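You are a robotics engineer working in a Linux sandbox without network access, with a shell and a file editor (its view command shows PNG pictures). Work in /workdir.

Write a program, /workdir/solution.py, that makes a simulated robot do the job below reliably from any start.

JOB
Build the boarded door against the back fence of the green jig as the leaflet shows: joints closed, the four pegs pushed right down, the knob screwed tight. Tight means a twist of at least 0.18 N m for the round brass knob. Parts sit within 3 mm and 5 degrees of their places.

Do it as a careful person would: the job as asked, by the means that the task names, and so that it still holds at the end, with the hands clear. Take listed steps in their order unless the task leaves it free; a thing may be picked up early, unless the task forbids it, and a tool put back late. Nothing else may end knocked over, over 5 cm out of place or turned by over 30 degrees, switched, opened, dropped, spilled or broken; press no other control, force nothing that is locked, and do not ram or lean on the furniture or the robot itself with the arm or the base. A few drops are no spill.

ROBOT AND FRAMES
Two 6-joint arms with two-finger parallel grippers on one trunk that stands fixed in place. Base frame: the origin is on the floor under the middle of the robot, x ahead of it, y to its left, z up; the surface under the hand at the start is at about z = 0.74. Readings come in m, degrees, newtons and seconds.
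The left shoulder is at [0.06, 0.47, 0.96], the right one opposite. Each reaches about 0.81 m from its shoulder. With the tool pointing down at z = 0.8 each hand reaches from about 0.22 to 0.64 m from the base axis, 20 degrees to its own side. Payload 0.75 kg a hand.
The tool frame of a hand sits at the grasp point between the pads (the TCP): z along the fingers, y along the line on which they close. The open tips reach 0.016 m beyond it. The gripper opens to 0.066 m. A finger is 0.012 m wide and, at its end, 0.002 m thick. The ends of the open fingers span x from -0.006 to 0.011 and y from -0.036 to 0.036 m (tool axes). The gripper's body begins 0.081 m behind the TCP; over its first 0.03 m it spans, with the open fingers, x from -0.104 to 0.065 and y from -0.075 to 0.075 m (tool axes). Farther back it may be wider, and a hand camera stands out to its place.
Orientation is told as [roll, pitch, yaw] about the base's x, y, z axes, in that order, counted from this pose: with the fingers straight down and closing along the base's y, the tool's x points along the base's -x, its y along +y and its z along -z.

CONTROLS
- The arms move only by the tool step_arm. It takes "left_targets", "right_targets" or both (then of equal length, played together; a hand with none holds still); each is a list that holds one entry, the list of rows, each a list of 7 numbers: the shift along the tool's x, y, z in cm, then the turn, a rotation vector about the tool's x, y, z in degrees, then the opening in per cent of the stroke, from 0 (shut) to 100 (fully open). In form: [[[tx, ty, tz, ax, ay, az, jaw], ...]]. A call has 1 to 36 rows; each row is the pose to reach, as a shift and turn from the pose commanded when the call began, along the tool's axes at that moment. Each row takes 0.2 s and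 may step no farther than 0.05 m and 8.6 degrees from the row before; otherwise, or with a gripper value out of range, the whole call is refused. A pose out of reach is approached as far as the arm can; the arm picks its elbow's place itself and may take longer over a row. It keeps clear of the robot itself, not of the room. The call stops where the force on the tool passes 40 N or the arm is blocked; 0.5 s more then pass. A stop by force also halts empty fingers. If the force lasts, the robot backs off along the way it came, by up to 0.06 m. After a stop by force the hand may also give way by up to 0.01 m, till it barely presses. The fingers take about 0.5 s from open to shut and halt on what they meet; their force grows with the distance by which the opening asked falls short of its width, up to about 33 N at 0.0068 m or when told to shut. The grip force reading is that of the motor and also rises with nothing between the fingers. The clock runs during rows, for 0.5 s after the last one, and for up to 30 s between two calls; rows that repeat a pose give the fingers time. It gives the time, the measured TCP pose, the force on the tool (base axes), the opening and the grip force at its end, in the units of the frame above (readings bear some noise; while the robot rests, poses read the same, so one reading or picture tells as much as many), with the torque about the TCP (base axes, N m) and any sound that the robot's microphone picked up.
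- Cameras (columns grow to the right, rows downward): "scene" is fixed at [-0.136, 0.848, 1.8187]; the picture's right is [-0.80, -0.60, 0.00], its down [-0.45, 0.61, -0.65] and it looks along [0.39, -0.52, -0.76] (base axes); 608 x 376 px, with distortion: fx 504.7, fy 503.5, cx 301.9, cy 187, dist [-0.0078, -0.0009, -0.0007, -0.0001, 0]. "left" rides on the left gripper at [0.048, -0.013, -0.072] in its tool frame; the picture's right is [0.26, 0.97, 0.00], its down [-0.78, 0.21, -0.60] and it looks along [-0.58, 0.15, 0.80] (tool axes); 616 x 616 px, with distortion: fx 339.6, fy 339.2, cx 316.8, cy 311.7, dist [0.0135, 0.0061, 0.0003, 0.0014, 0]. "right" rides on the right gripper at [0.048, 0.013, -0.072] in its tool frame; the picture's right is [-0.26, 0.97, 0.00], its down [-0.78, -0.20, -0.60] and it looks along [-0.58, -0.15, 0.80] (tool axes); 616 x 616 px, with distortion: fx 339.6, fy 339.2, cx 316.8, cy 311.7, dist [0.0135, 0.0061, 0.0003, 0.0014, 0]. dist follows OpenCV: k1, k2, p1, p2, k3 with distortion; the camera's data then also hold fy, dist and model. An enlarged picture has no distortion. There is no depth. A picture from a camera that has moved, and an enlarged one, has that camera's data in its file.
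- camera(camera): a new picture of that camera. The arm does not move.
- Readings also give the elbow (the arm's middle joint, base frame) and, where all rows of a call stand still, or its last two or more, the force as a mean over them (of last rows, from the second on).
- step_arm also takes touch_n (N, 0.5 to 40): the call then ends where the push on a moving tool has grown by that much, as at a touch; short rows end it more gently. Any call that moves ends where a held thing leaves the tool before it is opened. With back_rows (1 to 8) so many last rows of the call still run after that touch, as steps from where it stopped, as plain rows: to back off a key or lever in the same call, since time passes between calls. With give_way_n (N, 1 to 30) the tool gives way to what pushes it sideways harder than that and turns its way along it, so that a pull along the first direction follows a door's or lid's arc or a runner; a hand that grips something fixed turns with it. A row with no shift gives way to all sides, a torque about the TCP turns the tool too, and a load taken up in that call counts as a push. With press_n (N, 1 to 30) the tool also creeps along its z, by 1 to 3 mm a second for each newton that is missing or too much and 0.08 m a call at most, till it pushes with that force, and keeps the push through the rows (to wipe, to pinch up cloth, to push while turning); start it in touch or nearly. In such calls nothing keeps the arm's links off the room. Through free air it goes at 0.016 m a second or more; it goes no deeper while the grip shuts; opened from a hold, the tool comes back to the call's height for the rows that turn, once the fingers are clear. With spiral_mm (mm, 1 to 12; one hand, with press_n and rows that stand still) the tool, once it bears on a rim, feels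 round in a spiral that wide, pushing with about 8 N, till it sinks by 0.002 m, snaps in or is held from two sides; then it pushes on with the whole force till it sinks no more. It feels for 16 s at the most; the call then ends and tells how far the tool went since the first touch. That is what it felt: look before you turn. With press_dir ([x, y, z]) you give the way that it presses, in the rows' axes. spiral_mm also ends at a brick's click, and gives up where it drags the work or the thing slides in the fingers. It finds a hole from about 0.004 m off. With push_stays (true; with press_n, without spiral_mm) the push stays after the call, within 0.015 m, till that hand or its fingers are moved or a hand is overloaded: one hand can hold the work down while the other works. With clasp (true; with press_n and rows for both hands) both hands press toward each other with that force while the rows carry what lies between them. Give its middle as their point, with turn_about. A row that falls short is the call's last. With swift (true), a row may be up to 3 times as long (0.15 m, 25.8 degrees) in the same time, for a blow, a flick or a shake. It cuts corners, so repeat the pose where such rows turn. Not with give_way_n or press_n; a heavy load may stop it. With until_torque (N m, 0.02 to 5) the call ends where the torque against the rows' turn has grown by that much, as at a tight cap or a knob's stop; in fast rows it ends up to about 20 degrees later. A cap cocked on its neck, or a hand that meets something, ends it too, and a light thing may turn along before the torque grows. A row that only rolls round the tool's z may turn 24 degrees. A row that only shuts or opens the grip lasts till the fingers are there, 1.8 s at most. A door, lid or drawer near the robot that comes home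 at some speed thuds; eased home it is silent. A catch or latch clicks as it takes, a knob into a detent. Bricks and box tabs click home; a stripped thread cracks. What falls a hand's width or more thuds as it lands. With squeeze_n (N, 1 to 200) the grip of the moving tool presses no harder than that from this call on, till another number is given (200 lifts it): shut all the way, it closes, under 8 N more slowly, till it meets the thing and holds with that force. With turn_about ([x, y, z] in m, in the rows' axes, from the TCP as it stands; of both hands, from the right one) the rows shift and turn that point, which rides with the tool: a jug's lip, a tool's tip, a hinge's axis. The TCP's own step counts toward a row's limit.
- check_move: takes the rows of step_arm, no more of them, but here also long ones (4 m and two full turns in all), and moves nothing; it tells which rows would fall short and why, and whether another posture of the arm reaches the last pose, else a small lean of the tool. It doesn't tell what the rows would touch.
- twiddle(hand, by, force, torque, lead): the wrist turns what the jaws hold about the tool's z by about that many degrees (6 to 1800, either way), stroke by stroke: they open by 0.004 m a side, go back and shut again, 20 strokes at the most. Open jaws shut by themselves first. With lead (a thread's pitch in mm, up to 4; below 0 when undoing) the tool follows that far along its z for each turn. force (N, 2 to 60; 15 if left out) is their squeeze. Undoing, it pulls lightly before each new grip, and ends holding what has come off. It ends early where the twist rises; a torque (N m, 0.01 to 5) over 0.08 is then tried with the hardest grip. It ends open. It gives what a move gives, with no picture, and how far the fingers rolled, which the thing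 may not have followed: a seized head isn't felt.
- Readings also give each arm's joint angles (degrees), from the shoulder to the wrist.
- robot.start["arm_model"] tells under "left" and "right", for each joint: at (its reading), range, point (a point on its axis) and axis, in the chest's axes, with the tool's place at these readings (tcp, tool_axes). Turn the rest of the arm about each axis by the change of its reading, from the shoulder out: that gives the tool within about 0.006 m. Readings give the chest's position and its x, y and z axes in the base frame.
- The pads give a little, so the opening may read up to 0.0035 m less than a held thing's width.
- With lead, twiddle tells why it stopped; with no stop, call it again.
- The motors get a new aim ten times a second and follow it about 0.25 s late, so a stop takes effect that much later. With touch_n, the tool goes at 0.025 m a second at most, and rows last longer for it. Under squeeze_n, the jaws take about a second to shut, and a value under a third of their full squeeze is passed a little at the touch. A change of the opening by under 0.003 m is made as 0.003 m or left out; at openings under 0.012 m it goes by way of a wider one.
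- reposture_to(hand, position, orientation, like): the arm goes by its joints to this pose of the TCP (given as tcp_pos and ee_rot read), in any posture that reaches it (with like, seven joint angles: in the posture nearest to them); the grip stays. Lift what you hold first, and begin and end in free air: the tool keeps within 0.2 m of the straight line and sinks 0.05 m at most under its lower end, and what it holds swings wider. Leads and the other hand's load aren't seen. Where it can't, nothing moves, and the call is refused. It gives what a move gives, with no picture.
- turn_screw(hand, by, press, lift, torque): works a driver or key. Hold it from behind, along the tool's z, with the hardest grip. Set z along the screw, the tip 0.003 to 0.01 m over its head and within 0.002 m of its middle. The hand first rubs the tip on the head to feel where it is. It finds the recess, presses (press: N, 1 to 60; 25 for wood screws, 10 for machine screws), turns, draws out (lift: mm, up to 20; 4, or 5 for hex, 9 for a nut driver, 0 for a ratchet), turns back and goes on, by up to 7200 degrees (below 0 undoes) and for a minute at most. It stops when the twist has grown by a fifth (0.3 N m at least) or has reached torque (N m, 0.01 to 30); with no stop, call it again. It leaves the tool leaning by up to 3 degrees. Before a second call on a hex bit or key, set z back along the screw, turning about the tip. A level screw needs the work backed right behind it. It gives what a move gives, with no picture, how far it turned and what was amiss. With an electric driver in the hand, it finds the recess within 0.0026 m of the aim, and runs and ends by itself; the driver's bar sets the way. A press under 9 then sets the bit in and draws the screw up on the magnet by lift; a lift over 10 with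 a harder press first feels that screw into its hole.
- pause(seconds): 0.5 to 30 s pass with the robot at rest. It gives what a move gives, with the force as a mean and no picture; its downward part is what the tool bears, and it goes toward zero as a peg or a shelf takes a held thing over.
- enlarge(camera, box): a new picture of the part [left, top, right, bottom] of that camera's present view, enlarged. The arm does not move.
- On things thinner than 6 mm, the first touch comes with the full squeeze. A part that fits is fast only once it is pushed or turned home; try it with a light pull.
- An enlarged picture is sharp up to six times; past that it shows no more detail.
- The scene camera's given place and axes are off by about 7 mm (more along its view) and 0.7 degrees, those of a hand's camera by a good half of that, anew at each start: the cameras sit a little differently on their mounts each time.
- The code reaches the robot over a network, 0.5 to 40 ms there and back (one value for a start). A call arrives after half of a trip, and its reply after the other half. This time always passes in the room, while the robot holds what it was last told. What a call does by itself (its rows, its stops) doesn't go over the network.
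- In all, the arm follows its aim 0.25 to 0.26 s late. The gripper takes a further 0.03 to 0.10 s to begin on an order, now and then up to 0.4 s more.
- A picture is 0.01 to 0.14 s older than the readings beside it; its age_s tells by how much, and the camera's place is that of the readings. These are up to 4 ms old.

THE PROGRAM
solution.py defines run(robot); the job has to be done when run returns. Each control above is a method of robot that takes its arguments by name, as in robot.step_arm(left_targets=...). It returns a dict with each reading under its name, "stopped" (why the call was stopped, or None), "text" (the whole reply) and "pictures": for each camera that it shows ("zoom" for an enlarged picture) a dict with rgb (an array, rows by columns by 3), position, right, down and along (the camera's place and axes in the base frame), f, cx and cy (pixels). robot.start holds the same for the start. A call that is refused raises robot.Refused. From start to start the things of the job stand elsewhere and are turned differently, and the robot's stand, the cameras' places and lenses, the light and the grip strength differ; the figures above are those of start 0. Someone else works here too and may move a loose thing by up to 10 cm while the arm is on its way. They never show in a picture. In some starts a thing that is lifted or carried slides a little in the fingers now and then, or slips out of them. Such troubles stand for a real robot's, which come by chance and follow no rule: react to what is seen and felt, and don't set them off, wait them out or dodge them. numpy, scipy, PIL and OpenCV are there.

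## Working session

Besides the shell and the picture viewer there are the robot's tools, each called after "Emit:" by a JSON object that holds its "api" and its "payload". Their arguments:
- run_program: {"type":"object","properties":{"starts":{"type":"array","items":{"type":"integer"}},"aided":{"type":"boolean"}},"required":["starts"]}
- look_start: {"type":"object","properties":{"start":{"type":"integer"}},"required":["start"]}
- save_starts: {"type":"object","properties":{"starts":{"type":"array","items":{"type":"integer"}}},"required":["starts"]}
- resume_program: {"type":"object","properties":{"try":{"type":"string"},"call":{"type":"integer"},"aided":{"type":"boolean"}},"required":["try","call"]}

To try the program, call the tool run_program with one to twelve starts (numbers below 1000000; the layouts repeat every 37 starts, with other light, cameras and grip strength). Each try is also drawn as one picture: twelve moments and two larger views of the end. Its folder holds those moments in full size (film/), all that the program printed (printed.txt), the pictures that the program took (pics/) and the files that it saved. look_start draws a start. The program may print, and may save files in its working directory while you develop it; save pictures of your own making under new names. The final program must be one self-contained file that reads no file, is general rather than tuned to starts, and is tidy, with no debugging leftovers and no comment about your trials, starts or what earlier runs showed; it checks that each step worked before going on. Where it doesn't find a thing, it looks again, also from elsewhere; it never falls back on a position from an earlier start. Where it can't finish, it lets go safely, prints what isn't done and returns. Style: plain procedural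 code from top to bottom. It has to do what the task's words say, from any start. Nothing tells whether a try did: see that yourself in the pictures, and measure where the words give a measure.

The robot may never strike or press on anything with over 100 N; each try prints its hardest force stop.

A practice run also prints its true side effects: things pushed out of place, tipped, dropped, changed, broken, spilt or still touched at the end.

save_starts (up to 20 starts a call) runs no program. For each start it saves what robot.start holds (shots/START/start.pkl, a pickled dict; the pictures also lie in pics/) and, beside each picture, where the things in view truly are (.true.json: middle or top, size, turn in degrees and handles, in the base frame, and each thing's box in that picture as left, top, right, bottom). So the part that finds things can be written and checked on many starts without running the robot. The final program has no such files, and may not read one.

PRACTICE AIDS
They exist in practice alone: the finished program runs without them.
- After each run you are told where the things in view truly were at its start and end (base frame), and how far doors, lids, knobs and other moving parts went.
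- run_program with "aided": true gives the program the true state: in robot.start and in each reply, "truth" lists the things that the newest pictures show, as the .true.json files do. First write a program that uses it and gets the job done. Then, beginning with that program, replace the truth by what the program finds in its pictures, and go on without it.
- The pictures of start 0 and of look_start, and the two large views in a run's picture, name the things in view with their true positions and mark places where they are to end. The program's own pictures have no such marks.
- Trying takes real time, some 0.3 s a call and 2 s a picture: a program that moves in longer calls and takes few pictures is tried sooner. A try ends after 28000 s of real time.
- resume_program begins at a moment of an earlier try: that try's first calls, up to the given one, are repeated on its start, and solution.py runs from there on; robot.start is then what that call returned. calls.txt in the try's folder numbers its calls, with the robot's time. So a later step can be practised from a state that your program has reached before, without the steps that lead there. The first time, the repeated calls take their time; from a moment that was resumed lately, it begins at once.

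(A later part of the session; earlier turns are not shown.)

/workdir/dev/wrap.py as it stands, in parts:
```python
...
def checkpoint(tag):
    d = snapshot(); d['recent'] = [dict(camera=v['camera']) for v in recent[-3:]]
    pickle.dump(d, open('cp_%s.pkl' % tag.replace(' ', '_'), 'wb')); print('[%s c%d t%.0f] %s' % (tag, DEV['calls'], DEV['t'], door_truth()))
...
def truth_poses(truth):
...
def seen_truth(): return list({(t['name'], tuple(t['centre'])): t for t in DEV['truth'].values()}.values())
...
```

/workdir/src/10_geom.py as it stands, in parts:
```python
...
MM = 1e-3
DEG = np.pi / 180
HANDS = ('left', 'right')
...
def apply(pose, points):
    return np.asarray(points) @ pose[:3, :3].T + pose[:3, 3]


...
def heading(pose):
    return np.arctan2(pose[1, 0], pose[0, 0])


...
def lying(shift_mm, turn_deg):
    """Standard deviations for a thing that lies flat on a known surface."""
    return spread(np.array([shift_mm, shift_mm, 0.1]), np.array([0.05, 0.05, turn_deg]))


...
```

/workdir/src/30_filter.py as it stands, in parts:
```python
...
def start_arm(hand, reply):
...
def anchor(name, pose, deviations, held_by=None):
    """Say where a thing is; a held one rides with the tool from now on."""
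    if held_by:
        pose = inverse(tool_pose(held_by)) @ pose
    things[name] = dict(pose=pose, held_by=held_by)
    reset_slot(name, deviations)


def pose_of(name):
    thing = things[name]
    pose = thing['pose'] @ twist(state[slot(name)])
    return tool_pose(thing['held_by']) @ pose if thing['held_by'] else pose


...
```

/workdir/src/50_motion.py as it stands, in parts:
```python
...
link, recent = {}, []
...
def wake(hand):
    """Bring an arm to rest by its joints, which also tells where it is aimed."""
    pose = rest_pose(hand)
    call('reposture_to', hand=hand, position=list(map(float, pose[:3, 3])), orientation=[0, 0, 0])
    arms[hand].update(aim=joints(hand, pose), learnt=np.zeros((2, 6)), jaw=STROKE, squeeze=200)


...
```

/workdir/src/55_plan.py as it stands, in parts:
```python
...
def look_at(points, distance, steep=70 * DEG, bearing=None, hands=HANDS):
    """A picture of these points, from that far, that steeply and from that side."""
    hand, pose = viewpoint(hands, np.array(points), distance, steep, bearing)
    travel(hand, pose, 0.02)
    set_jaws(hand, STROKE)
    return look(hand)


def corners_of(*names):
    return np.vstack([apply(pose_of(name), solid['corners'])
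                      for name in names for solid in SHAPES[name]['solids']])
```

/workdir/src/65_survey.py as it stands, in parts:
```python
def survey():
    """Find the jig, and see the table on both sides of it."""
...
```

```bash
cd /workdir; cat > dev/x4.py <<'E'
def run(robot):
    link['robot'] = robot
    for h in HANDS: start_arm(h, robot.start)
    for h in HANDS: wake(h)
    survey(); checkpoint('survey')
    TR = seen_truth()
    for n, T in truth_poses(TR).items(): anchor(n, T, lying(1.5, 1))
    tags = []
    pegs = [t for t in TR if t['name'] == 'walnut peg']
    def side_looks(n):
        for s in (1, -1):
            T = pose_of(n)
            v = look_at(apply(T, MM * np.array([(x, 20 * s, 10) for x in (-60, 0, 60)])), 0.16, 35 * DEG, heading(T) + s * np.pi / 2); tags.append((v['n'], n, s))
    side_looks('left rail')
    for t in pegs:
        v = look_at(np.array(t['centre']) + MM * np.array([(x, y, 0) for x in (-25, 25) for y in (-25, 25)]), 0.15, 55 * DEG); tags.append((v['n'], 'peg', t['centre']))
    side_looks('right rail')
    v = look_at(corners_of('knob block'), 0.16, 50 * DEG); tags.append((v['n'], 'knob', 0))
    pickle.dump(dict(tags=tags, truth=seen_truth()), open('tags.pkl', 'wb'))
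E
./mk x4
```

```text
(no output)
```

Emit:
{"api": "run_program", "payload": {"starts": [0,1,2,3,4,5,6,7,8,9,10,11], "aided": true}}

```text
start 0: the program did not end by itself; ended at 166 s after 53 calls; force stops 0; side effects: none; picture: runs/024_start0/film.png
truly, at the start (base frame, m): plain stile middle [0.47, 0.273, 0.75], turned 2.0 degrees; studded stile middle [0.416, -0.109, 0.758], turned 3.0 degrees; door rail middle [0.427, 0.367, 0.75], turned -85.0 degrees; door rail middle [0.439, -0.198, 0.75], turned -76.0 degrees; pale door board middle [0.45, 0.437, 0.748], turned -2.0 degrees; dark door board middle [0.456, 0.523, 0.748], turned 10.0 degrees; pale door board middle [0.461, -0.344, 0.748], turned 129.0 degrees; walnut peg middle [0.635, 0.482, 0.764], turned -92.0 degrees; walnut peg middle [0.634, 0.448, 0.764], turned -92.0 degrees; walnut peg middle [0.633, 0.414, 0.764], turned -92.0 degrees; walnut peg middle [0.632, 0.38, 0.764], turned -92.0 degrees; brass knob rose middle [0.677, -0.125, 0.768], turned -101.0 degrees; round brass knob middle [0.665, -0.183, 0.781], turned -101.0 degrees; knob block middle [0.671, -0.154, 0.755], turned -101.0 degrees
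truly, at the end (base frame, m): plain stile middle [0.47, 0.273, 0.75], turned 2.0 degrees; studded stile middle [0.416, -0.109, 0.758], turned 3.0 degrees; door rail middle [0.427, 0.367, 0.75], turned -85.0 degrees; door rail middle [0.439, -0.198, 0.75], turned -76.0 degrees; pale door board middle [0.45, 0.437, 0.748], turned -2.0 degrees; dark door board middle [0.456, 0.523, 0.748], turned 10.0 degrees; pale door board middle [0.461, -0.344, 0.748], turned 129.0 degrees; walnut peg middle [0.635, 0.482, 0.764], turned -92.0 degrees; walnut peg middle [0.634, 0.448, 0.764], turned -92.0 degrees; walnut peg middle [0.633, 0.414, 0.764], turned -92.0 degrees; walnut peg middle [0.632, 0.38, 0.764], turned -92.0 degrees; brass knob rose middle [0.677, -0.125, 0.768], turned -101.0 degrees; round brass knob middle [0.665, -0.183, 0.781], turned -101.0 degrees; short lattice strip middle [0.465, -0.614, 0.758], turned 0.0 degrees; short lattice strip middle [0.465, -0.648, 0.758], turned 0.0 degrees; strip rack middle [0.465, -0.665, 0.747], turned -90.0 degrees
   cruise [np.float64(16.0), np.float64(4.3), 0.5]
   cruise [np.float64(15.6), 0.2]
   cruise [np.float64(15.9), np.float64(16.1), np.float64(3.0), np.float64(16.7), np.float64(1.7), 2.0, 2.3]
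[survey c31 t73]

start 1: the program ran to its end; ended at 259 s after 64 calls; force stops 0; side effects: none; picture: runs/024_start1/film.png
truly, at the start (base frame, m): plain stile middle [0.508, 0.181, 0.75], turned 3.0 degrees; studded stile middle [0.459, -0.225, 0.758], turned 177.0 degrees; door rail middle [0.497, 0.258, 0.75], turned -89.0 degrees; door rail middle [0.451, -0.338, 0.75], turned 81.0 degrees; pale door board middle [0.424, 0.324, 0.748], turned -5.0 degrees; dark door board middle [0.455, 0.435, 0.748], turned -174.0 degrees; pale door board middle [0.44, -0.469, 0.748], turned 144.0 degrees; walnut peg middle [0.583, 0.326, 0.758], turned 3.0 degrees; walnut peg middle [0.669, 0.325, 0.764], turned -73.0 degrees; walnut peg middle [0.679, 0.292, 0.764], turned -73.0 degrees; walnut peg middle [0.688, 0.26, 0.764], turned -73.0 degrees; brass knob rose middle [0.605, -0.355, 0.768], turned -96.0 degrees; round brass knob middle [0.598, -0.414, 0.781], turned -96.0 degrees; knob block middle [0.601, -0.385, 0.755], turned -96.0 degrees
truly, at the end (base frame, m): plain stile middle [0.508, 0.181, 0.75], turned 3.0 degrees; studded stile middle [0.459, -0.225, 0.758], turned 177.0 degrees; door rail middle [0.497, 0.258, 0.75], turned -89.0 degrees; door rail middle [0.451, -0.338, 0.75], turned 81.0 degrees; pale door board middle [0.424, 0.324, 0.748], turned -5.0 degrees; dark door board middle [0.455, 0.435, 0.748], turned -174.0 degrees; pale door board middle [0.44, -0.469, 0.748], turned 144.0 degrees; walnut peg middle [0.583, 0.326, 0.758], turned 3.0 degrees; walnut peg middle [0.669, 0.325, 0.764], turned -73.0 degrees; walnut peg middle [0.679, 0.292, 0.764], turned -73.0 degrees; walnut peg middle [0.688, 0.26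, 0.764], turned -73.0 degrees; brass knob rose middle [0.605, -0.355, 0.768], turned -96.0 degrees; round brass knob middle [0.598, -0.414, 0.781], turned -96.0 degrees; knob block middle [0.601, -0.385, 0.755], turned -96.0 degrees; short lattice strip middle [0.465, -0.714, 0.758], turned 0.0 degrees; short lattice strip middle [0.465, -0.748, 0.758], turned 0.0 degrees
   cruise [np.float64(15.7), np.float64(15.9), 0.5]
   cruise [np.float64(20.7), np.float64(19.0), 0.5]
[survey c33 t79] 
   cruise [np.float64(10.8), 0.2]

start 2: the program did not end by itself; ended at 187 s after 48 calls; force stops 0; side effects: none; picture: runs/024_start2/film.png
truly, at the start (base frame, m): plain stile middle [0.457, 0.196, 0.75], turned 2.0 degrees; studded stile middle [0.418, -0.22, 0.758], turned 1.0 degrees; door rail middle [0.4, 0.26, 0.75], turned -90.0 degrees; door rail middle [0.379, -0.325, 0.75], turned 75.0 degrees; pale door board middle [0.372, 0.319, 0.748], turned 1.0 degrees; dark door board middle [0.372, 0.395, 0.748], turned -167.0 degrees; pale door board middle [0.389, -0.454, 0.748], turned -29.0 degrees; walnut peg middle [0.567, 0.374, 0.764], turned -86.0 degrees; walnut peg middle [0.57, 0.34, 0.764], turned -86.0 degrees; walnut peg middle [0.572, 0.306, 0.764], turned -86.0 degrees; walnut peg middle [0.575, 0.272, 0.764], turned -86.0 degrees; brass knob rose middle [0.602, -0.35, 0.768], turned -101.0 degrees; round brass knob middle [0.591, -0.409, 0.781], turned -101.0 degrees; knob block middle [0.597, -0.379, 0.755], turned -101.0 degrees
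truly, at the end (base frame, m): plain stile middle [0.457, 0.196, 0.75], turned 2.0 degrees; studded stile middle [0.418, -0.22, 0.758], turned 1.0 degrees; door rail middle [0.4, 0.26, 0.75], turned -90.0 degrees; door rail middle [0.379, -0.325, 0.75], turned 75.0 degrees; pale door board middle [0.372, 0.319, 0.748], turned 1.0 degrees; dark door board middle [0.372, 0.395, 0.748], turned -167.0 degrees; pale door board middle [0.389, -0.454, 0.748], turned -29.0 degrees; walnut peg middle [0.567, 0.374, 0.764], turned -86.0 degrees; walnut peg middle [0.57, 0.34, 0.764], turned -86.0 degrees; walnut peg middle [0.572, 0.306, 0.764], turned -86.0 degrees; walnut peg middle [0.575, 0.272, 0.764], turned -86.0 degrees; brass knob rose middle [0.602, -0.35, 0.768], turned -101.0 degrees; round brass knob middle [0.591, -0.409, 0.781], turned -101.0 degrees; peg block middle [0.571, 0.323, 0.749], turned -86.0 degrees; leaflet middle [0.712, -0.023, 0.873], turned -87.0 degrees; short lattice strip middle [0.415, -0.714, 0.758], turned 0.0 degrees
   cruise [np.float64(15.6), np.float64(15.8), 0.5]
   cruise [np.float64(1.3), 0.2]
[survey c33 t120]

start 3: the program did not end by itself; ended at 107 s after 38 calls; force stops 0; side effects: none; picture: runs/024_start3/film.png
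truly, at the start (base frame, m): plain stile middle [0.383, 0.321, 0.75], turned -9.0 degrees; studded stile middle [0.468, -0.07, 0.758], turned -178.0 degrees; door rail middle [0.396, 0.4, 0.75], turned -88.0 degrees; door rail middle [0.35, -0.18, 0.75], turned 83.0 degrees; pale door board middle [0.358, 0.467, 0.748], turned -1.0 degrees; dark door board middle [0.341, 0.582, 0.748], turned -13.0 degrees; pale door board middle [0.331, -0.275, 0.748], turned -166.0 degrees; walnut peg middle [0.551, 0.506, 0.764], turned -75.0 degrees; walnut peg middle [0.56, 0.473, 0.764], turned -75.0 degrees; walnut peg middle [0.676, 0.294, 0.758], turned 1.0 degrees; walnut peg middle [0.612, 0.338, 0.758], turned -26.0 degrees; brass knob rose middle [0.559, -0.2, 0.768], turned -84.0 degrees; round brass knob middle [0.565, -0.26, 0.781], turned -84.0 degrees; knob block middle [0.562, -0.23, 0.755], turned -84.0 degrees
truly, at the end (base frame, m): plain stile middle [0.383, 0.321, 0.75], turned -9.0 degrees; studded stile middle [0.468, -0.07, 0.758], turned -178.0 degrees; door rail middle [0.396, 0.4, 0.75], turned -88.0 degrees; door rail middle [0.35, -0.18, 0.75], turned 83.0 degrees; pale door board middle [0.358, 0.467, 0.748], turned -1.0 degrees; dark door board middle [0.341, 0.582, 0.748], turned -13.0 degrees; pale door board middle [0.331, -0.275, 0.748], turned -166.0 degrees; walnut peg middle [0.551, 0.506, 0.764], turned -75.0 degrees; walnut peg middle [0.56, 0.473, 0.764], turned -75.0 degrees; walnut peg middle [0.676, 0.294, 0.758], turned 1.0 degrees; walnut peg middle [0.612, 0.338, 0.758], turned -26.0 degrees; brass knob rose middle [0.559, -0.2, 0.768], turned -84.0 degrees; round brass knob middle [0.565, -0.26, 0.781], turned -84.0 degrees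; peg block middle [0.564, 0.457, 0.749], turned -75.0 degrees; short lattice strip middle [0.415, -0.564, 0.758], turned 0.0 degrees; short lattice strip middle [0.415, -0.598, 0.758], turned 0.0 degrees
   cruise [np.float64(15.7), 0.2]
[survey c31 t79]

start 4: the program ran to its end; ended at 267 s after 65 calls; force stops 0; side effects: none; picture: runs/024_start4/film.png
truly, at the start (base frame, m): plain stile middle [0.378, 0.261, 0.75], turned 5.0 degrees; studded stile middle [0.396, -0.121, 0.758], turned 11.0 degrees; door rail middle [0.39, 0.349, 0.75], turned -91.0 degrees; door rail middle [0.403, -0.209, 0.75], turned 90.0 degrees; pale door board middle [0.358, 0.428, 0.748], turned 5.0 degrees; dark door board middle [0.336, 0.538, 0.748], turned -15.0 degrees; pale door board middle [0.349, -0.274, 0.748], turned -179.0 degrees; walnut peg middle [0.574, 0.477, 0.764], turned -72.0 degrees; walnut peg middle [0.526, 0.338, 0.758], turned 103.0 degrees; brass knob rose middle [0.667, -0.21, 0.768], turned -120.0 degrees; round brass knob middle [0.637, -0.262, 0.781], turned -120.0 degrees; knob block middle [0.652, -0.236, 0.755], turned -120.0 degrees
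truly, at the end (base frame, m): plain stile middle [0.378, 0.261, 0.75], turned 5.0 degrees; studded stile middle [0.396, -0.121, 0.758], turned 11.0 degrees; door rail middle [0.39, 0.349, 0.75], turned -91.0 degrees; door rail middle [0.403, -0.209, 0.75], turned 90.0 degrees; pale door board middle [0.358, 0.428, 0.748], turned 5.0 degrees; dark door board middle [0.336, 0.538, 0.748], turned -15.0 degrees; pale door board middle [0.349, -0.274, 0.748], turned -179.0 degrees; walnut peg middle [0.574, 0.477, 0.764], turned -72.0 degrees; walnut peg middle [0.584, 0.444, 0.764], turned -72.0 degrees; walnut peg middle [0.595, 0.412, 0.764], turned -72.0 degrees; walnut peg middle [0.526, 0.338, 0.758], turned 103.0 degrees; brass knob rose middle [0.667, -0.21, 0.768], turned -120.0 degrees; round brass knob middle [0.637, -0.262, 0.781], turned -120.0 degrees; knob block middle [0.652, -0.236, 0.755], turned -120.0 degrees; peg block middle [0.59, 0.428, 0.749], turned -72.0 degrees; short lattice strip middle [0.415, -0.614, 0.758], turned 0.0 degrees
   cruise [np.float64(15.7), 0.2]
   cruise [np.float64(16.2), 0.2]
[survey c33 t89]

start 5: the program ran to its end; ended at 276 s after 71 calls; force stops 0; side effects: none; picture: runs/024_start5/film.png
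truly, at the start (base frame, m): plain stile middle [0.368, 0.321, 0.75], turned -172.0 degrees; studded stile middle [0.407, -0.065, 0.758], turned -174.0 degrees; door rail middle [0.332, 0.396, 0.75], turned 90.0 degrees; door rail middle [0.397, -0.171, 0.75], turned -104.0 degrees; pale door board middle [0.368, 0.486, 0.748], turned -5.0 degrees; dark door board middle [0.515, 0.602, 0.748], turned 3.0 degrees; pale door board middle [0.469, -0.36, 0.748], turned -19.0 degrees; walnut peg middle [0.542, 0.521, 0.764], turned -94.0 degrees; walnut peg middle [0.54, 0.488, 0.764], turned -94.0 degrees; walnut peg middle [0.731, 0.343, 0.758], turned -115.0 degrees; walnut peg middle [0.573, 0.315, 0.758], turned -101.0 degrees; brass knob rose middle [0.543, -0.201, 0.768], turned -80.0 degrees; round brass knob middle [0.553, -0.261, 0.781], turned -80.0 degrees; leaflet middle [0.711, 0.054, 0.873], turned -92.0 degrees; peg block middle [0.538, 0.471, 0.749], turned -94.0 degrees; knob block middle [0.548, -0.231, 0.755], turned -80.0 degrees
truly, at the end (base frame, m): plain stile middle [0.368, 0.321, 0.75], turned -172.0 degrees; studded stile middle [0.407, -0.065, 0.758], turned -174.0 degrees; door rail middle [0.332, 0.396, 0.75], turned 90.0 degrees; door rail middle [0.397, -0.171, 0.75], turned -104.0 degrees; pale door board middle [0.368, 0.486, 0.748], turned -5.0 degrees; dark door board middle [0.515, 0.602, 0.748], turned 3.0 degrees; pale door board middle [0.469, -0.36, 0.748], turned -19.0 degrees; walnut peg middle [0.542, 0.521, 0.764], turned -94.0 degrees; walnut peg middle [0.54, 0.488, 0.764], turned -94.0 degrees; walnut peg middle [0.731, 0.343, 0.758], turned -115.0 degrees; walnut peg middle [0.573, 0.315, 0.758], turned -101.0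 degrees; brass knob rose middle [0.543, -0.201, 0.768], turned -80.0 degrees; round brass knob middle [0.553, -0.261, 0.781], turned -80.0 degrees; knob block middle [0.548, -0.231, 0.755], turned -80.0 degrees; leaflet middle [0.711, 0.054, 0.873], turned -92.0 degrees; peg block middle [0.538, 0.471, 0.749], turned -94.0 degrees
   cruise [np.float64(16.0), np.float64(3.8), 0.5]
   cruise [np.float64(16.1), 0.2]
[survey c35 t157] 
   cruise [np.float64(21.8), np.float64(4.7), np.float64(3.6), np.float64(5.9), np.float64(4.1), np.float64(5.1), np.float64(5.4)]
   cruise [np.float64(6.0), np.float64(3.7), np.float64(2.6), np.float64(7.3), np.float64(4.2), np.float64(9.5), np.float64(5.0)]

start 6: the program did not end by itself; ended at 98 s after 40 calls; force stops 0; side effects: none; picture: runs/024_start6/film.png
truly, at the start (base frame, m): plain stile middle [0.45, 0.137, 0.75], turned 0.0 degrees; studded stile middle [0.462, -0.283, 0.758], turned -176.0 degrees; door rail middle [0.371, 0.214, 0.75], turned -94.0 degrees; door rail middle [0.405, -0.356, 0.75], turned 96.0 degrees; pale door board middle [0.338, 0.298, 0.748], turned -6.0 degrees; dark door board middle [0.409, 0.396, 0.748], turned -18.0 degrees; pale door board middle [0.337, -0.514, 0.748], turned 92.0 degrees; walnut peg middle [0.558, 0.329, 0.764], turned -81.0 degrees; walnut peg middle [0.563, 0.295, 0.764], turned -81.0 degrees; walnut peg middle [0.569, 0.262, 0.764], turned -81.0 degrees; walnut peg middle [0.574, 0.228, 0.764], turned -81.0 degrees; brass knob rose middle [0.583, -0.406, 0.768], turned -96.0 degrees; round brass knob middle [0.577, -0.466, 0.781], turned -96.0 degrees; peg block middle [0.566, 0.279, 0.749], turned -81.0 degrees; knob block middle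 [0.58, -0.436, 0.755], turned -96.0 degrees; leaflet middle [0.738, -0.14, 0.873], turned -94.0 degrees
truly, at the end (base frame, m): plain stile middle [0.45, 0.137, 0.75], turned 0.0 degrees; studded stile middle [0.462, -0.283, 0.758], turned -176.0 degrees; door rail middle [0.371, 0.214, 0.75], turned -94.0 degrees; door rail middle [0.405, -0.356, 0.75], turned 96.0 degrees; pale door board middle [0.338, 0.298, 0.748], turned -6.0 degrees; dark door board middle [0.409, 0.396, 0.748], turned -18.0 degrees; pale door board middle [0.337, -0.514, 0.748], turned 92.0 degrees; walnut peg middle [0.558, 0.329, 0.764], turned -81.0 degrees; walnut peg middle [0.563, 0.295, 0.764], turned -81.0 degrees; walnut peg middle [0.569, 0.262, 0.764], turned -81.0 degrees; walnut peg middle [0.574, 0.228, 0.764], turned -81.0 degrees; brass knob rose middle [0.583, -0.406, 0.768], turned -96.0 degrees; round brass knob middle [0.577, -0.466, 0.781], turned -96.0 degrees; peg block middle [0.566, 0.279, 0.749], turned -81.0 degrees; short lattice strip middle [0.415, -0.764, 0.758], turned 0.0 degrees; knob block middle [0.58, -0.436, 0.755], turned -96.0 degrees
   cruise [np.float64(15.2), np.float64(15.4), 0.5]
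   cruise [np.float64(15.1), np.float64(15.3), 0.5]
[survey c32 t73]

start 7: the program ran to its end; ended at 250 s after 65 calls; force stops 0; side effects: none; picture: runs/024_start7/film.png
truly, at the start (base frame, m): plain stile middle [0.558, 0.276, 0.75], turned 4.0 degrees; studded stile middle [0.455, -0.13, 0.758], turned 175.0 degrees; door rail middle [0.469, 0.366, 0.75], turned -95.0 degrees; door rail middle [0.378, -0.344, 0.75], turned -125.0 degrees; pale door board middle [0.417, 0.453, 0.748], turned 6.0 degrees; dark door board middle [0.397, 0.532, 0.748], turned 179.0 degrees; pale door board middle [0.518, -0.315, 0.748], turned -89.0 degrees; walnut peg middle [0.661, 0.495, 0.758], turned -136.0 degrees; walnut peg middle [0.727, 0.353, 0.758], turned 10.0 degrees; brass knob rose middle [0.585, -0.221, 0.768], turned -82.0 degrees; round brass knob middle [0.593, -0.281, 0.781], turned -82.0 degrees; knob block middle [0.589, -0.251, 0.755], turned -82.0 degrees
truly, at the end (base frame, m): plain stile middle [0.558, 0.276, 0.75], turned 4.0 degrees; studded stile middle [0.455, -0.13, 0.758], turned 175.0 degrees; door rail middle [0.469, 0.366, 0.75], turned -95.0 degrees; door rail middle [0.378, -0.344, 0.75], turned -125.0 degrees; pale door board middle [0.417, 0.453, 0.748], turned 6.0 degrees; dark door board middle [0.397, 0.532, 0.748], turned 179.0 degrees; pale door board middle [0.518, -0.315, 0.748], turned -89.0 degrees; walnut peg middle [0.661, 0.495, 0.758], turned -136.0 degrees; walnut peg middle [0.544, 0.446, 0.758], turned 150.0 degrees; walnut peg middle [0.598, 0.391, 0.764], turned -90.0 degrees; brass knob rose middle [0.585, -0.221, 0.768], turned -82.0 degrees; round brass knob middle [0.593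, -0.281, 0.781], turned -82.0 degrees; knob block middle [0.589, -0.251, 0.755], turned -82.0 degrees; leaflet middle [0.782, -0.062, 0.873], turned -83.0 degrees; peg block middle [0.598, 0.408, 0.749], turned -90.0 degrees; short lattice strip middle [0.465, -0.614, 0.758], turned 0.0 degrees
   cruise [np.float64(6.9), 0.2]
   cruise [np.float64(15.5), np.float64(15.7), np.float64(16.0), np.float64(16.3), np.float64(16.6), 2.0, 2.3]
   cruise [np.float64(18.4), np.float64(19.7), np.float64(21.2), np.float64(16.3), np.float64(16.6), 2.0, 2.3]
[survey c34 t80] 
   cruise [np.float64(0.9), np.float64(0.3)]

start 8: the program ran to its end; ended at 262 s after 62 calls; force stops 0; side effects: none; picture: runs/024_start8/film.png
truly, at the start (base frame, m): plain stile middle [0.454, 0.221, 0.75], turned 180.0 degrees; studded stile middle [0.42, -0.168, 0.758], turned -172.0 degrees; door rail middle [0.328, 0.289, 0.75], turned -95.0 degrees; door rail middle [0.43, -0.264, 0.75], turned 96.0 degrees; pale door board middle [0.414, 0.379, 0.748], turned 5.0 degrees; dark door board middle [0.329, 0.497, 0.748], turned 6.0 degrees; pale door board middle [0.402, -0.386, 0.748], turned -157.0 degrees; walnut peg middle [0.582, 0.443, 0.764], turned -100.0 degrees; walnut peg middle [0.576, 0.41, 0.764], turned -100.0 degrees; walnut peg middle [0.57, 0.377, 0.764], turned -100.0 degrees; walnut peg middle [0.612, 0.297, 0.758], turned 142.0 degrees; brass knob rose middle [0.606, -0.304, 0.768], turned -119.0 degrees; round brass knob middle [0.577, -0.356, 0.781], turned -119.0 degrees; knob block middle [0.591, -0.33, 0.755], turned -119.0 degrees
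truly, at the end (base frame, m): plain stile middle [0.454, 0.221, 0.75], turned 180.0 degrees; studded stile middle [0.42, -0.168, 0.758], turned -172.0 degrees; door rail middle [0.328, 0.289, 0.75], turned -95.0 degrees; door rail middle [0.43, -0.264, 0.75], turned 96.0 degrees; pale door board middle [0.414, 0.379, 0.748], turned 5.0 degrees; dark door board middle [0.329, 0.497, 0.748], turned 6.0 degrees; pale door board middle [0.402, -0.386, 0.748], turned -157.0 degrees; walnut peg middle [0.582, 0.443, 0.764], turned -100.0 degrees; walnut peg middle [0.576, 0.41, 0.764], turned -100.0 degrees; walnut peg middle [0.57, 0.377, 0.764], turned -100.0 degrees; walnut peg middle [0.612, 0.297, 0.758], turned 142.0 degrees; brass knob rose middle [0.606, -0.304, 0.768], turned -119.0 degrees; round brass knob middle [0.577, -0.356, 0.781], turned -119.0 degrees; knob block middle [0.591, -0.33, 0.755], turned -119.0 degrees; peg block middle [0.573, 0.393, 0.749], turned -100.0 degrees; leaflet middle [0.744, 0.039, 0.873], turned -83.0 degrees
   cruise [np.float64(15.5), np.float64(15.7), 0.5]
[survey c32 t156]

start 9: the program did not end by itself; ended at 87 s after 38 calls; force stops 0; side effects: none; picture: runs/024_start9/film.png
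truly, at the start (base frame, m): plain stile middle [0.422, 0.193, 0.75], turned -2.0 degrees; studded stile middle [0.488, -0.22, 0.758], turned -178.0 degrees; door rail middle [0.45, 0.26, 0.75], turned -90.0 degrees; door rail middle [0.438, -0.31, 0.75], turned 88.0 degrees; pale door board middle [0.419, 0.334, 0.748], turned -172.0 degrees; dark door board middle [0.43, 0.411, 0.748], turned 2.0 degrees; pale door board middle [0.442, -0.447, 0.748], turned 107.0 degrees; walnut peg middle [0.528, 0.14, 0.758], turned 113.0 degrees; brass knob rose middle [0.695, -0.268, 0.768], turned -108.0 degrees; round brass knob middle [0.677, -0.325, 0.781], turned -108.0 degrees; knob block middle [0.686, -0.296, 0.755], turned -108.0 degrees
truly, at the end (base frame, m): plain stile middle [0.422, 0.193, 0.75], turned -2.0 degrees; studded stile middle [0.488, -0.22, 0.758], turned -178.0 degrees; door rail middle [0.45, 0.26, 0.75], turned -90.0 degrees; door rail middle [0.438, -0.31, 0.75], turned 88.0 degrees; pale door board middle [0.419, 0.334, 0.748], turned -172.0 degrees; dark door board middle [0.43, 0.411, 0.748], turned 2.0 degrees; pale door board middle [0.442, -0.447, 0.748], turned 107.0 degrees; walnut peg middle [0.592, 0.387, 0.764], turned -80.0 degrees; walnut peg middle [0.598, 0.353, 0.764], turned -80.0 degrees; walnut peg middle [0.528, 0.14, 0.758], turned 113.0 degrees; brass knob rose middle [0.695, -0.268, 0.768], turned -108.0 degrees; round brass knob middle [0.677, -0.325, 0.781], turned -108.0 degrees; peg block middle [0.601, 0.336, 0.749], turned -80.0 degrees; short lattice strip middle [0.465, -0.714, 0.758], turned 0.0 degrees; short lattice strip middle [0.465, -0.748, 0.758], turned 0.0 degrees; strip rack middle [0.465, -0.765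, 0.747], turned -90.0 degrees
   cruise [np.float64(15.7), 0.2]
[survey c33 t74]

start 10: the program ran to its end; ended at 271 s after 63 calls; force stops 0; side effects: none; picture: runs/024_start10/film.png
truly, at the start (base frame, m): plain stile middle [0.494, 0.233, 0.75], turned -8.0 degrees; studded stile middle [0.553, -0.426, 0.758], turned -174.0 degrees; door rail middle [0.5, 0.31, 0.75], turned -90.0 degrees; door rail middle [0.482, -0.193, 0.75], turned -116.0 degrees; pale door board middle [0.475, 0.395, 0.748], turned 14.0 degrees; dark door board middle [0.497, 0.48, 0.748], turned 178.0 degrees; pale door board middle [0.438, -0.33, 0.748], turned 9.0 degrees; walnut peg middle [0.712, 0.36, 0.758], turned -108.0 degrees; walnut peg middle [0.634, 0.382, 0.764], turned -87.0 degrees; walnut peg middle [0.636, 0.348, 0.764], turned -87.0 degrees; walnut peg middle [0.684, 0.295, 0.758], turned 125.0 degrees; brass knob rose middle [0.652, -0.286, 0.768], turned -80.0 degrees; round brass knob middle [0.663, -0.345, 0.781], turned -80.0 degrees; knob block middle [0.658, -0.315, 0.755], turned -80.0 degrees
truly, at the end (base frame, m): plain stile middle [0.494, 0.233, 0.75], turned -8.0 degrees; studded stile middle [0.553, -0.426, 0.758], turned -174.0 degrees; door rail middle [0.5, 0.31, 0.75], turned -90.0 degrees; door rail middle [0.482, -0.193, 0.75], turned -116.0 degrees; pale door board middle [0.475, 0.395, 0.748], turned 14.0 degrees; dark door board middle [0.497, 0.48, 0.748], turned 178.0 degrees; pale door board middle [0.438, -0.33, 0.748], turned 9.0 degrees; walnut peg middle [0.712, 0.36, 0.758], turned -108.0 degrees; walnut peg middle [0.634, 0.382, 0.764], turned -87.0 degrees; walnut peg middle [0.636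, 0.348, 0.764], turned -87.0 degrees; walnut peg middle [0.684, 0.295, 0.758], turned 125.0 degrees; brass knob rose middle [0.652, -0.286, 0.768], turned -80.0 degrees; round brass knob middle [0.663, -0.345, 0.781], turned -80.0 degrees; knob block middle [0.658, -0.315, 0.755], turned -80.0 degrees; leaflet middle [0.826, 0.068, 0.873], turned -96.0 degrees; peg block middle [0.635, 0.365, 0.749], turned -87.0 degrees
   cruise [np.float64(15.1), np.float64(15.3), 0.5]
   cruise [np.float64(20.9), np.float64(4.6), 0.5]
   cruise [np.float64(15.6), 0.2]
   cruise [np.float64(15.8), 0.2]
   cruise [np.float64(21.1), np.float64(22.2), np.float64(24.1), np.float64(16.6), np.float64(16.8), 2.0, 2.3]
[survey c36 t161] 
   cruise [np.float64(15.6), 0.2]
   cruise [np.float64(15.6), 0.2]

start 11: the program ran to its end; ended at 251 s after 61 calls; force stops 0; side effects: none; picture: runs/024_start11/film.png
truly, at the start (base frame, m): plain stile middle [0.333, 0.287, 0.75], turned -173.0 degrees; studded stile middle [0.413, -0.101, 0.758], turned -179.0 degrees; door rail middle [0.35, 0.36, 0.75], turned -90.0 degrees; door rail middle [0.389, -0.197, 0.75], turned 95.0 degrees; pale door board middle [0.349, 0.433, 0.748], turned 4.0 degrees; dark door board middle [0.294, 0.539, 0.748], turned -12.0 degrees; pale door board middle [0.308, -0.323, 0.748], turned 3.0 degrees; walnut peg middle [0.515, 0.506, 0.764], turned -89.0 degrees; walnut peg middle [0.515, 0.472, 0.764], turned -89.0 degrees; walnut peg middle [0.588, 0.336, 0.758], turned -126.0 degrees; walnut peg middle [0.57, 0.278, 0.758], turned -127.0 degrees; brass knob rose middle [0.53, -0.225, 0.768], turned -71.0 degrees; round brass knob middle [0.55, -0.282, 0.781], turned -71.0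 degrees; knob block middle [0.54, -0.254, 0.755], turned -71.0 degrees; leaflet middle [0.714, 0.041, 0.873], turned -84.0 degrees
truly, at the end (base frame, m): plain stile middle [0.333, 0.287, 0.75], turned -173.0 degrees; studded stile middle [0.413, -0.101, 0.758], turned -179.0 degrees; door rail middle [0.35, 0.36, 0.75], turned -90.0 degrees; door rail middle [0.389, -0.197, 0.75], turned 95.0 degrees; pale door board middle [0.349, 0.433, 0.748], turned 4.0 degrees; dark door board middle [0.294, 0.539, 0.748], turned -12.0 degrees; pale door board middle [0.308, -0.323, 0.748], turned 3.0 degrees; walnut peg middle [0.515, 0.506, 0.764], turned -89.0 degrees; walnut peg middle [0.515, 0.472, 0.764], turned -89.0 degrees; walnut peg middle [0.588, 0.336, 0.758], turned -126.0 degrees; walnut peg middle [0.57, 0.278, 0.758], turned -127.0 degrees; brass knob rose middle [0.53, -0.225, 0.768], turned -71.0 degrees; round brass knob middle [0.55, -0.282, 0.781], turned -71.0 degrees; knob block middle [0.54, -0.254, 0.755], turned -71.0 degrees; leaflet middle [0.714, 0.041, 0.873], turned -84.0 degrees; peg block middle [0.516, 0.455, 0.749], turned -89.0 degrees
   cruise [np.float64(16.0), 0.2]
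[survey c30 t138]
```

Emit:
{"api": "run_program", "payload": {"starts": [12,13,14,15,16,17,18,19], "aided": true}}

```text
start 12: the program ran to its end; ended at 156 s after 65 calls; force stops 0; side effects: none; picture: runs/025_start12/film.png
truly, at the start (base frame, m): plain stile middle [0.455, 0.178, 0.75], turned 3.0 degrees; studded stile middle [0.466, -0.239, 0.758], turned 177.0 degrees; door rail middle [0.431, 0.268, 0.75], turned -94.0 degrees; door rail middle [0.477, -0.36, 0.75], turned 85.0 degrees; pale door board middle [0.421, 0.333, 0.748], turned 1.0 degrees; dark door board middle [0.368, 0.412, 0.748], turned 6.0 degrees; pale door board middle [0.431, -0.477, 0.748], turned 35.0 degrees; walnut peg middle [0.693, 0.301, 0.758], turned -179.0 degrees; walnut peg middle [0.629, 0.318, 0.764], turned -92.0 degrees; walnut peg middle [0.661, 0.156, 0.758], turned -24.0 degrees; brass knob rose middle [0.686, -0.248, 0.768], turned -105.0 degrees; round brass knob middle [0.671, -0.306, 0.781], turned -105.0 degrees
truly, at the end (base frame, m): plain stile middle [0.455, 0.178, 0.75], turned 3.0 degrees; studded stile middle [0.466, -0.239, 0.758], turned 177.0 degrees; door rail middle [0.431, 0.268, 0.75], turned -94.0 degrees; door rail middle [0.477, -0.36, 0.75], turned 85.0 degrees; pale door board middle [0.421, 0.333, 0.748], turned 1.0 degrees; dark door board middle [0.368, 0.412, 0.748], turned 6.0 degrees; pale door board middle [0.431, -0.477, 0.748], turned 35.0 degrees; walnut peg middle [0.693, 0.301, 0.758], turned -179.0 degrees; walnut peg middle [0.629, 0.318, 0.764], turned -92.0 degrees; walnut peg middle [0.661, 0.156, 0.758], turned -24.0 degrees; brass knob rose middle [0.686, -0.248, 0.768],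 turned -105.0 degrees; round brass knob middle [0.671, -0.306, 0.781], turned -105.0 degrees; knob block middle [0.678, -0.277, 0.755], turned -105.0 degrees; short lattice strip middle [0.465, -0.714, 0.758], turned 0.0 degrees; leaflet middle [0.804, 0.03, 0.873], turned -90.0 degrees; short lattice strip middle [0.465, -0.748, 0.758], turned 0.0 degrees
   cruise [np.float64(15.3), np.float64(15.5), 0.5]
   cruise [np.float64(29.7), np.float64(30.9), np.float64(20.5), np.float64(16.9), 1.1, 2.0, 2.3]
   cruise [np.float64(15.9), 0.2]
   cruise [np.float64(22.0), np.float64(23.4), np.float64(8.6), np.float64(16.7), 1.1, 2.0, 2.3]
[survey c37 t92]

start 13: the simulator could not run this start; take another

start 14: the program ran to its end; ended at 180 s after 71 calls; force stops 0; side effects: none; picture: runs/025_start14/film.png
truly, at the start (base frame, m): plain stile middle [0.438, 0.179, 0.75], turned -11.0 degrees; studded stile middle [0.48, -0.218, 0.758], turned 178.0 degrees; door rail middle [0.436, 0.269, 0.75], turned -90.0 degrees; door rail middle [0.387, -0.305, 0.75], turned 82.0 degrees; pale door board middle [0.419, 0.344, 0.748], turned 3.0 degrees; dark door board middle [0.428, 0.433, 0.748], turned 2.0 degrees; pale door board middle [0.362, -0.457, 0.748], turned 136.0 degrees; walnut peg middle [0.695, 0.362, 0.758], turned -128.0 degrees; walnut peg middle [0.633, 0.228, 0.758], turned -75.0 degrees; brass knob rose middle [0.704, -0.319, 0.768], turned -108.0 degrees; round brass knob middle [0.685, -0.376, 0.781], turned -108.0 degrees
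truly, at the end (base frame, m): plain stile middle [0.438, 0.179, 0.75], turned -11.0 degrees; studded stile middle [0.48, -0.218, 0.758], turned 178.0 degrees; door rail middle [0.436, 0.269, 0.75], turned -90.0 degrees; door rail middle [0.387, -0.305, 0.75], turned 82.0 degrees; pale door board middle [0.419, 0.344, 0.748], turned 3.0 degrees; dark door board middle [0.428, 0.433, 0.748], turned 2.0 degrees; pale door board middle [0.362, -0.457, 0.748], turned 136.0 degrees; walnut peg middle [0.695, 0.362, 0.758], turned -128.0 degrees; walnut peg middle [0.635, 0.355, 0.764], turned -98.0 degrees; walnut peg middle [0.63, 0.322, 0.764], turned -98.0 degrees; walnut peg middle [0.633, 0.228, 0.758], turned -75.0 degrees; brass knob rose middle [0.704, -0.319, 0.768], turned -108.0 degrees; round brass knob middle [0.685, -0.376, 0.781], turned -108.0 degrees; knob block middle [0.695, -0.348, 0.755], turned -108.0 degrees; short lattice strip middle [0.465, -0.714, 0.758], turned 0.0 degrees; leaflet middle [0.768, -0.019, 0.873], turned -85.0 degrees
   cruise [np.float64(15.7), np.float64(15.9), np.float64(9.2), np.float64(16.5), np.float64(4.6), 2.0, 2.3]
   cruise [np.float64(15.8), np.float64(16.0), 0.5]
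[survey c31 t69] 
   cruise [np.float64(15.7), np.float64(15.9), 0.5]
   cruise [np.float64(16.0), np.float64(16.2), 0.5]

start 15: the simulator could not run this start; take another

start 16: the program ran to its end; ended at 182 s after 71 calls; force stops 0; side effects: none; picture: runs/025_start16/film.png
truly, at the start (base frame, m): plain stile middle [0.56, 0.211, 0.75], turned -2.0 degrees; studded stile middle [0.578, -0.173, 0.758], turned -180.0 degrees; door rail middle [0.513, 0.316, 0.75], turned -86.0 degrees; door rail middle [0.402, -0.356, 0.75], turned -31.0 degrees; pale door board middle [0.438, 0.382, 0.748], turned 1.0 degrees; dark door board middle [0.481, 0.474, 0.748], turned 11.0 degrees; pale door board middle [0.592, -0.393, 0.748], turned -99.0 degrees; walnut peg middle [0.644, 0.442, 0.764], turned -73.0 degrees; walnut peg middle [0.654, 0.409, 0.764], turned -73.0 degrees; walnut peg middle [0.664, 0.376, 0.764], turned -73.0 degrees; walnut peg middle [0.702, 0.35, 0.758], turned 166.0 degrees; brass knob rose middle [0.73, -0.263, 0.768], turned -102.0 degrees; round brass knob middle [0.718, -0.322, 0.781], turned -102.0 degrees; knob block middle [0.724, -0.292, 0.755], turned -102.0 degrees
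truly, at the end (base frame, m): plain stile middle [0.56, 0.211, 0.75], turned -2.0 degrees; studded stile middle [0.578, -0.173, 0.758], turned -180.0 degrees; door rail middle [0.513, 0.316, 0.75], turned -86.0 degrees; door rail middle [0.402, -0.356, 0.75], turned -31.0 degrees; pale door board middle [0.438, 0.382, 0.748], turned 1.0 degrees; dark door board middle [0.481, 0.474, 0.748], turned 11.0 degrees; pale door board middle [0.592, -0.393, 0.748], turned -99.0 degrees; walnut peg middle [0.644, 0.442, 0.764], turned -73.0 degrees; walnut peg middle [0.654, 0.409, 0.764], turned -73.0 degrees; walnut peg middle [0.664, 0.376, 0.764], turned -73.0 degrees; walnut peg middle [0.702, 0.35, 0.758], turned 166.0 degrees; brass knob rose middle [0.73, -0.263, 0.768], turned -102.0 degrees; round brass knob middle [0.718, -0.322, 0.781], turned -102.0 degrees; knob block middle [0.724, -0.292, 0.755], turned -102.0 degrees; short lattice strip middle [0.515, -0.664, 0.758], turned 0.0 degrees; leaflet middle [0.862, 0.024, 0.873], turned -97.0 degrees
   cruise [np.float64(15.8), 0.2]
   cruise [np.float64(16.0), np.float64(16.2), np.float64(16.5), np.float64(16.8), np.float64(17.0), 2.0, 2.3]
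   cruise [np.float64(16.1), np.float64(16.3), np.float64(16.6), np.float64(16.9), np.float64(17.2), 2.0, 2.3]
   cruise [np.float64(15.7), np.float64(15.9), 0.5]
   cruise [np.float64(22.2), np.float64(23.5), np.float64(25.7), np.float64(16.3), 1.1, 2.0, 2.3]
[survey c37 t96] 
   cruise [np.float64(15.9), 0.2]
   cruise [np.float64(15.9), np.float64(16.1), 0.5]

start 17: the program ran to its end; ended at 145 s after 61 calls; force stops 0; side effects: none; picture: runs/025_start17/film.png
truly, at the start (base frame, m): plain stile middle [0.539, 0.152, 0.75], turned -2.0 degrees; studded stile middle [0.507, -0.233, 0.758], turned -177.0 degrees; door rail middle [0.388, 0.253, 0.75], turned -81.0 degrees; door rail middle [0.396, -0.331, 0.75], turned 96.0 degrees; pale door board middle [0.441, 0.336, 0.748], turned 1.0 degrees; dark door board middle [0.429, 0.44, 0.748], turned -155.0 degrees; pale door board middle [0.441, -0.43, 0.748], turned 16.0 degrees; walnut peg middle [0.585, 0.363, 0.764], turned -94.0 degrees; walnut peg middle [0.582, 0.329, 0.764], turned -94.0 degrees; walnut peg middle [0.579, 0.295, 0.764], turned -94.0 degrees; walnut peg middle [0.655, 0.269, 0.758], turned 17.0 degrees; brass knob rose middle [0.626, -0.308, 0.768], turned -94.0 degrees; round brass knob middle [0.622, -0.368, 0.781], turned -94.0 degrees; knob block middle [0.624, -0.338, 0.755], turned -94.0 degrees; peg block middle [0.581, 0.312, 0.749], turned -94.0 degrees
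truly, at the end (base frame, m): plain stile middle [0.539, 0.152, 0.75], turned -2.0 degrees; studded stile middle [0.507, -0.233, 0.758], turned -177.0 degrees; door rail middle [0.388, 0.253, 0.75], turned -81.0 degrees; door rail middle [0.396, -0.331, 0.75], turned 96.0 degrees; pale door board middle [0.441, 0.336, 0.748], turned 1.0 degrees; dark door board middle [0.429, 0.44, 0.748], turned -155.0 degrees; pale door board middle [0.441, -0.43, 0.748], turned 16.0 degrees; walnut peg middle [0.585, 0.363, 0.764], turned -94.0 degrees; walnut peg middle [0.582, 0.329, 0.764], turned -94.0 degrees; walnut peg middle [0.579, 0.295, 0.764], turned -94.0 degrees; walnut peg middle [0.655, 0.269, 0.758], turned 17.0 degrees; brass knob rose middle [0.626, -0.308, 0.768], turned -94.0 degrees; round brass knob middle [0.622, -0.368, 0.781], turned -94.0 degrees; knob block middle [0.624, -0.338, 0.755], turned -94.0 degrees; short lattice strip middle [0.465, -0.714, 0.758], turned 0.0 degrees; short lattice strip middle [0.465, -0.748, 0.758], turned 0.0 degrees
   cruise [np.float64(15.8), 0.2]
   cruise [np.float64(6.9), 0.2]
   cruise [np.float64(15.6), np.float64(15.8), 0.5]
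[survey c33 t78]

start 18: the program ran to its end; ended at 169 s after 69 calls; force stops 0; side effects: none; picture: runs/025_start18/film.png
truly, at the start (base frame, m): plain stile middle [0.748, 0.34, 0.75], turned 109.0 degrees; studded stile middle [0.42, -0.22, 0.758], turned -1.0 degrees; door rail middle [0.359, 0.166, 0.75], turned 72.0 degrees; door rail middle [0.382, -0.297, 0.75], turned 81.0 degrees; pale door board middle [0.445, 0.314, 0.748], turned 168.0 degrees; dark door board middle [0.425, 0.443, 0.748], turned 6.0 degrees; pale door board middle [0.419, -0.458, 0.748], turned 118.0 degrees; walnut peg middle [0.563, 0.433, 0.758], turned -39.0 degrees; walnut peg middle [0.607, 0.292, 0.756], turned 136.0 degrees; walnut peg middle [0.487, 0.227, 0.758], turned 26.0 degrees; brass knob rose middle [0.603, -0.277, 0.768], turned -68.0 degrees; round brass knob middle [0.626, -0.332, 0.781], turned -68.0 degrees; knob block middle [0.614, -0.305, 0.755], turned -68.0 degrees
truly, at the end (base frame, m): plain stile middle [0.748, 0.34, 0.75], turned 109.0 degrees; studded stile middle [0.42, -0.22, 0.758], turned -1.0 degrees; door rail middle [0.359, 0.166, 0.75], turned 72.0 degrees; door rail middle [0.382, -0.297, 0.75], turned 81.0 degrees; pale door board middle [0.445, 0.314, 0.748], turned 168.0 degrees; dark door board middle [0.425, 0.443, 0.748], turned 6.0 degrees; pale door board middle [0.419, -0.458, 0.748], turned 118.0 degrees; walnut peg middle [0.563, 0.433, 0.758], turned -39.0 degrees; walnut peg middle [0.638, 0.352, 0.764], turned -95.0 degrees; walnut peg middle [0.607, 0.292, 0.756], turned 136.0 degrees; walnut peg middle [0.487, 0.227, 0.758], turned 26.0 degrees; brass knob rose middle [0.603,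 -0.277, 0.768], turned -68.0 degrees; round brass knob middle [0.626, -0.332, 0.781], turned -68.0 degrees; knob block middle [0.614, -0.305, 0.755], turned -68.0 degrees; short lattice strip middle [0.465, -0.714, 0.758], turned 0.0 degrees; leaflet middle [0.817, -0.029, 0.873], turned -94.0 degrees
   cruise [np.float64(15.3), np.float64(15.5), np.float64(7.6), np.float64(16.1), 1.1, 2.0, 2.3]
   cruise [np.float64(15.7), 0.2]
   cruise [np.float64(15.9), 0.2]
[survey c36 t83]

start 19: the program ran to its end; ended at 141 s after 60 calls; force stops 0; side effects: none; picture: runs/025_start19/film.png
truly, at the start (base frame, m): plain stile middle [0.442, 0.171, 0.75], turned 8.0 degrees; studded stile middle [0.42, -0.234, 0.758], turned 176.0 degrees; door rail middle [0.36, 0.262, 0.75], turned -90.0 degrees; door rail middle [0.376, -0.307, 0.75], turned 90.0 degrees; pale door board middle [0.384, 0.334, 0.748], turned 1.0 degrees; dark door board middle [0.513, 0.437, 0.748], turned -179.0 degrees; pale door board middle [0.387, -0.447, 0.748], turned 111.0 degrees; walnut peg middle [0.621, 0.319, 0.758], turned 176.0 degrees; walnut peg middle [0.577, 0.335, 0.758], turned 123.0 degrees; walnut peg middle [0.693, 0.221, 0.758], turned -59.0 degrees; brass knob rose middle [0.54, -0.349, 0.768], turned -67.0 degrees; round brass knob middle [0.563, -0.404, 0.781], turned -67.0 degrees; knob block middle [0.551, -0.377, 0.755], turned -67.0 degrees; leaflet middle [0.711, -0.05, 0.873], turned -84.0 degrees
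truly, at the end (base frame, m): plain stile middle [0.442, 0.171, 0.75], turned 8.0 degrees; studded stile middle [0.42, -0.234, 0.758], turned 176.0 degrees; door rail middle [0.36, 0.262, 0.75], turned -90.0 degrees; pale door board middle [0.384, 0.334, 0.748], turned 1.0 degrees; dark door board middle [0.513, 0.437, 0.748], turned -179.0 degrees; pale door board middle [0.387, -0.447, 0.748], turned 111.0 degrees; walnut peg middle [0.621, 0.319, 0.758], turned 176.0 degrees; walnut peg middle [0.577, 0.335, 0.758], turned 123.0 degrees; walnut peg middle [0.529, 0.277, 0.764], turned -86.0 degrees; brass knob rose middle [0.54, -0.349, 0.768], turned -67.0 degrees; round brass knob middle [0.563, -0.404, 0.781], turned -67.0 degrees; knob block middle [0.551, -0.377, 0.755], turned -67.0 degrees; short lattice strip middle [0.415, -0.714, 0.758], turned 0.0 degrees; peg block middle [0.528, 0.294, 0.749], turned -86.0 degrees; short lattice strip middle [0.415, -0.748, 0.758], turned 0.0 degrees; leaflet middle [0.711, -0.05, 0.873], turned -84.0 degrees
   cruise [np.float64(15.5), 0.2]
   cruise [np.float64(15.9), 0.2]
[survey c31 t72] 
   cruise [np.float64(1.1), np.float64(3.9), np.float64(10.3), np.float64(1.9), np.float64(2.2), np.float64(3.1), np.float64(3.4)]
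   cruise [np.float64(0.8), np.float64(0.9), np.float64(1.4), np.float64(1.6), np.float64(1.7), np.float64(2.8), np.float64(3.0)]
```

```bash
cd /workdir; tail -3 runs/024_start{0,2,3,6,9}/printed.txt | cut -c1-200; free -m; df -h /workdir /tmp | cat; dmesg 2>/dev/null | tail -5; cat /sys/fs/cgroup/memory.max /sys/fs/cgroup/memory.events /sys/fs/cgroup/memory.peak 2>/dev/null; ps aux --sort=-rss | head -5 | cut -c1-200; du -sh runs; ls runs/025_start13 runs/025_start15 | head -20
```

```text
               total        used        free      shared  buff/cache   available
Mem:            3984         361        2879          13         965        3622
Swap:              0           0           0
Filesystem      Size  Used Avail Use% Mounted on
/dev/vda        252G  4.0G   78G   5% /
/dev/vda        252G  4.0G   78G   5% /
USER       PID %CPU %MEM    VSZ   RSS TTY      STAT START   TIME COMMAND
root         1  0.4  0.3  65720 13532 ?        S<Ll 18:18   1:06 /process_api --firecracker-init --addr 0.0.0.0:2024 --max-ws-buffer-size 32768 --block-local-connections --log-vsock-port 5002 --contro
agent    13912  0.0  0.1   7112  4236 ?        R    22:40   0:00 ps aux --sort=-rss
agent    13914  0.0  0.0   7696  3360 ?        S    22:40   0:00 cut -c1-200
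2.3G	runs
runs/025_start13:
cp_survey.pkl
look0004.pkl
look0006.pkl
look0010.pkl
look0012.pkl
look0016.pkl
look0018.pkl
look0021.pkl
look0023.pkl
look0026.pkl
look0028.pkl
look0030.pkl
look0032.pkl
look0035.pkl
o0004.jpg
o0006.jpg
o0010.jpg
o0012.jpg
o0016.jpgtail: option used in invalid context -- 3
```

```bash
cd /workdir; for k in 0 2 3 6 9; do tail -n 2 runs/024_start$k/printed.txt | cut -c1-200; tail -n 2 runs/024_start$k/calls.txt; cat runs/024_start$k/time_s; echo; done; ls -la --time-style=full-iso runs/024_start*/printed.txt runs/025_start*/printed.txt runs/023_start0/printed.txt| awk '{print $7,$9}' | sort | cut -c1-8,19-
```

```text
   cruise [np.float64(15.9), np.float64(16.1), np.float64(3.0), np.float64(16.7), np.float64(1.7), 2.0, 2.3]
[survey c31 t73] 
52 161.0 s step_arm
53 165.5 s step_arm

   cruise [np.float64(1.3), 0.2]
[survey c33 t120] 
47 186.3 s step_arm
48 186.6 s camera

   cruise [np.float64(15.7), 0.2]
[survey c31 t79] 
37 106.7 s step_arm
38 106.9 s camera

   cruise [np.float64(15.1), np.float64(15.3), 0.5]
[survey c32 t73] 
39 97.9 s step_arm
40 97.9 s camera

   cruise [np.float64(15.7), 0.2]
[survey c33 t74] 
37 87.1 s step_arm
38 87.1 s camera

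21:58:05 runs/023_start0/printed.txt
22:02:13 runs/024_start9/printed.txt
22:02:15 runs/024_start6/printed.txt
22:02:16 runs/024_start0/printed.txt
22:03:32 runs/024_start3/printed.txt
22:07:17 runs/024_start4/printed.txt
22:14:17 runs/024_start2/printed.txt
22:14:27 runs/024_start7/printed.txt
22:16:39 runs/024_start1/printed.txt
22:16:39 runs/024_start11/printed.txt
22:16:40 runs/024_start8/printed.txt
22:24:12 runs/024_start10/printed.txt
22:24:26 runs/024_start5/printed.txt
22:27:22 runs/025_start17/printed.txt
22:27:36 runs/025_start12/printed.txt
22:27:53 runs/025_start15/printed.txt
22:27:56 runs/025_start13/printed.txt
22:27:58 runs/025_start19/printed.txt
22:28:01 runs/025_start18/printed.txt
22:38:07 runs/025_start16/printed.txt
22:38:55 runs/025_start14/printed.txtcat: runs/024_start0/time_s: No such file or directory
cat: runs/024_start2/time_s: No such file or directory
cat: runs/024_start3/time_s: No such file or directory
cat: runs/024_start6/time_s: No such file or directory
cat: runs/024_start9/time_s: No such file or directory
```

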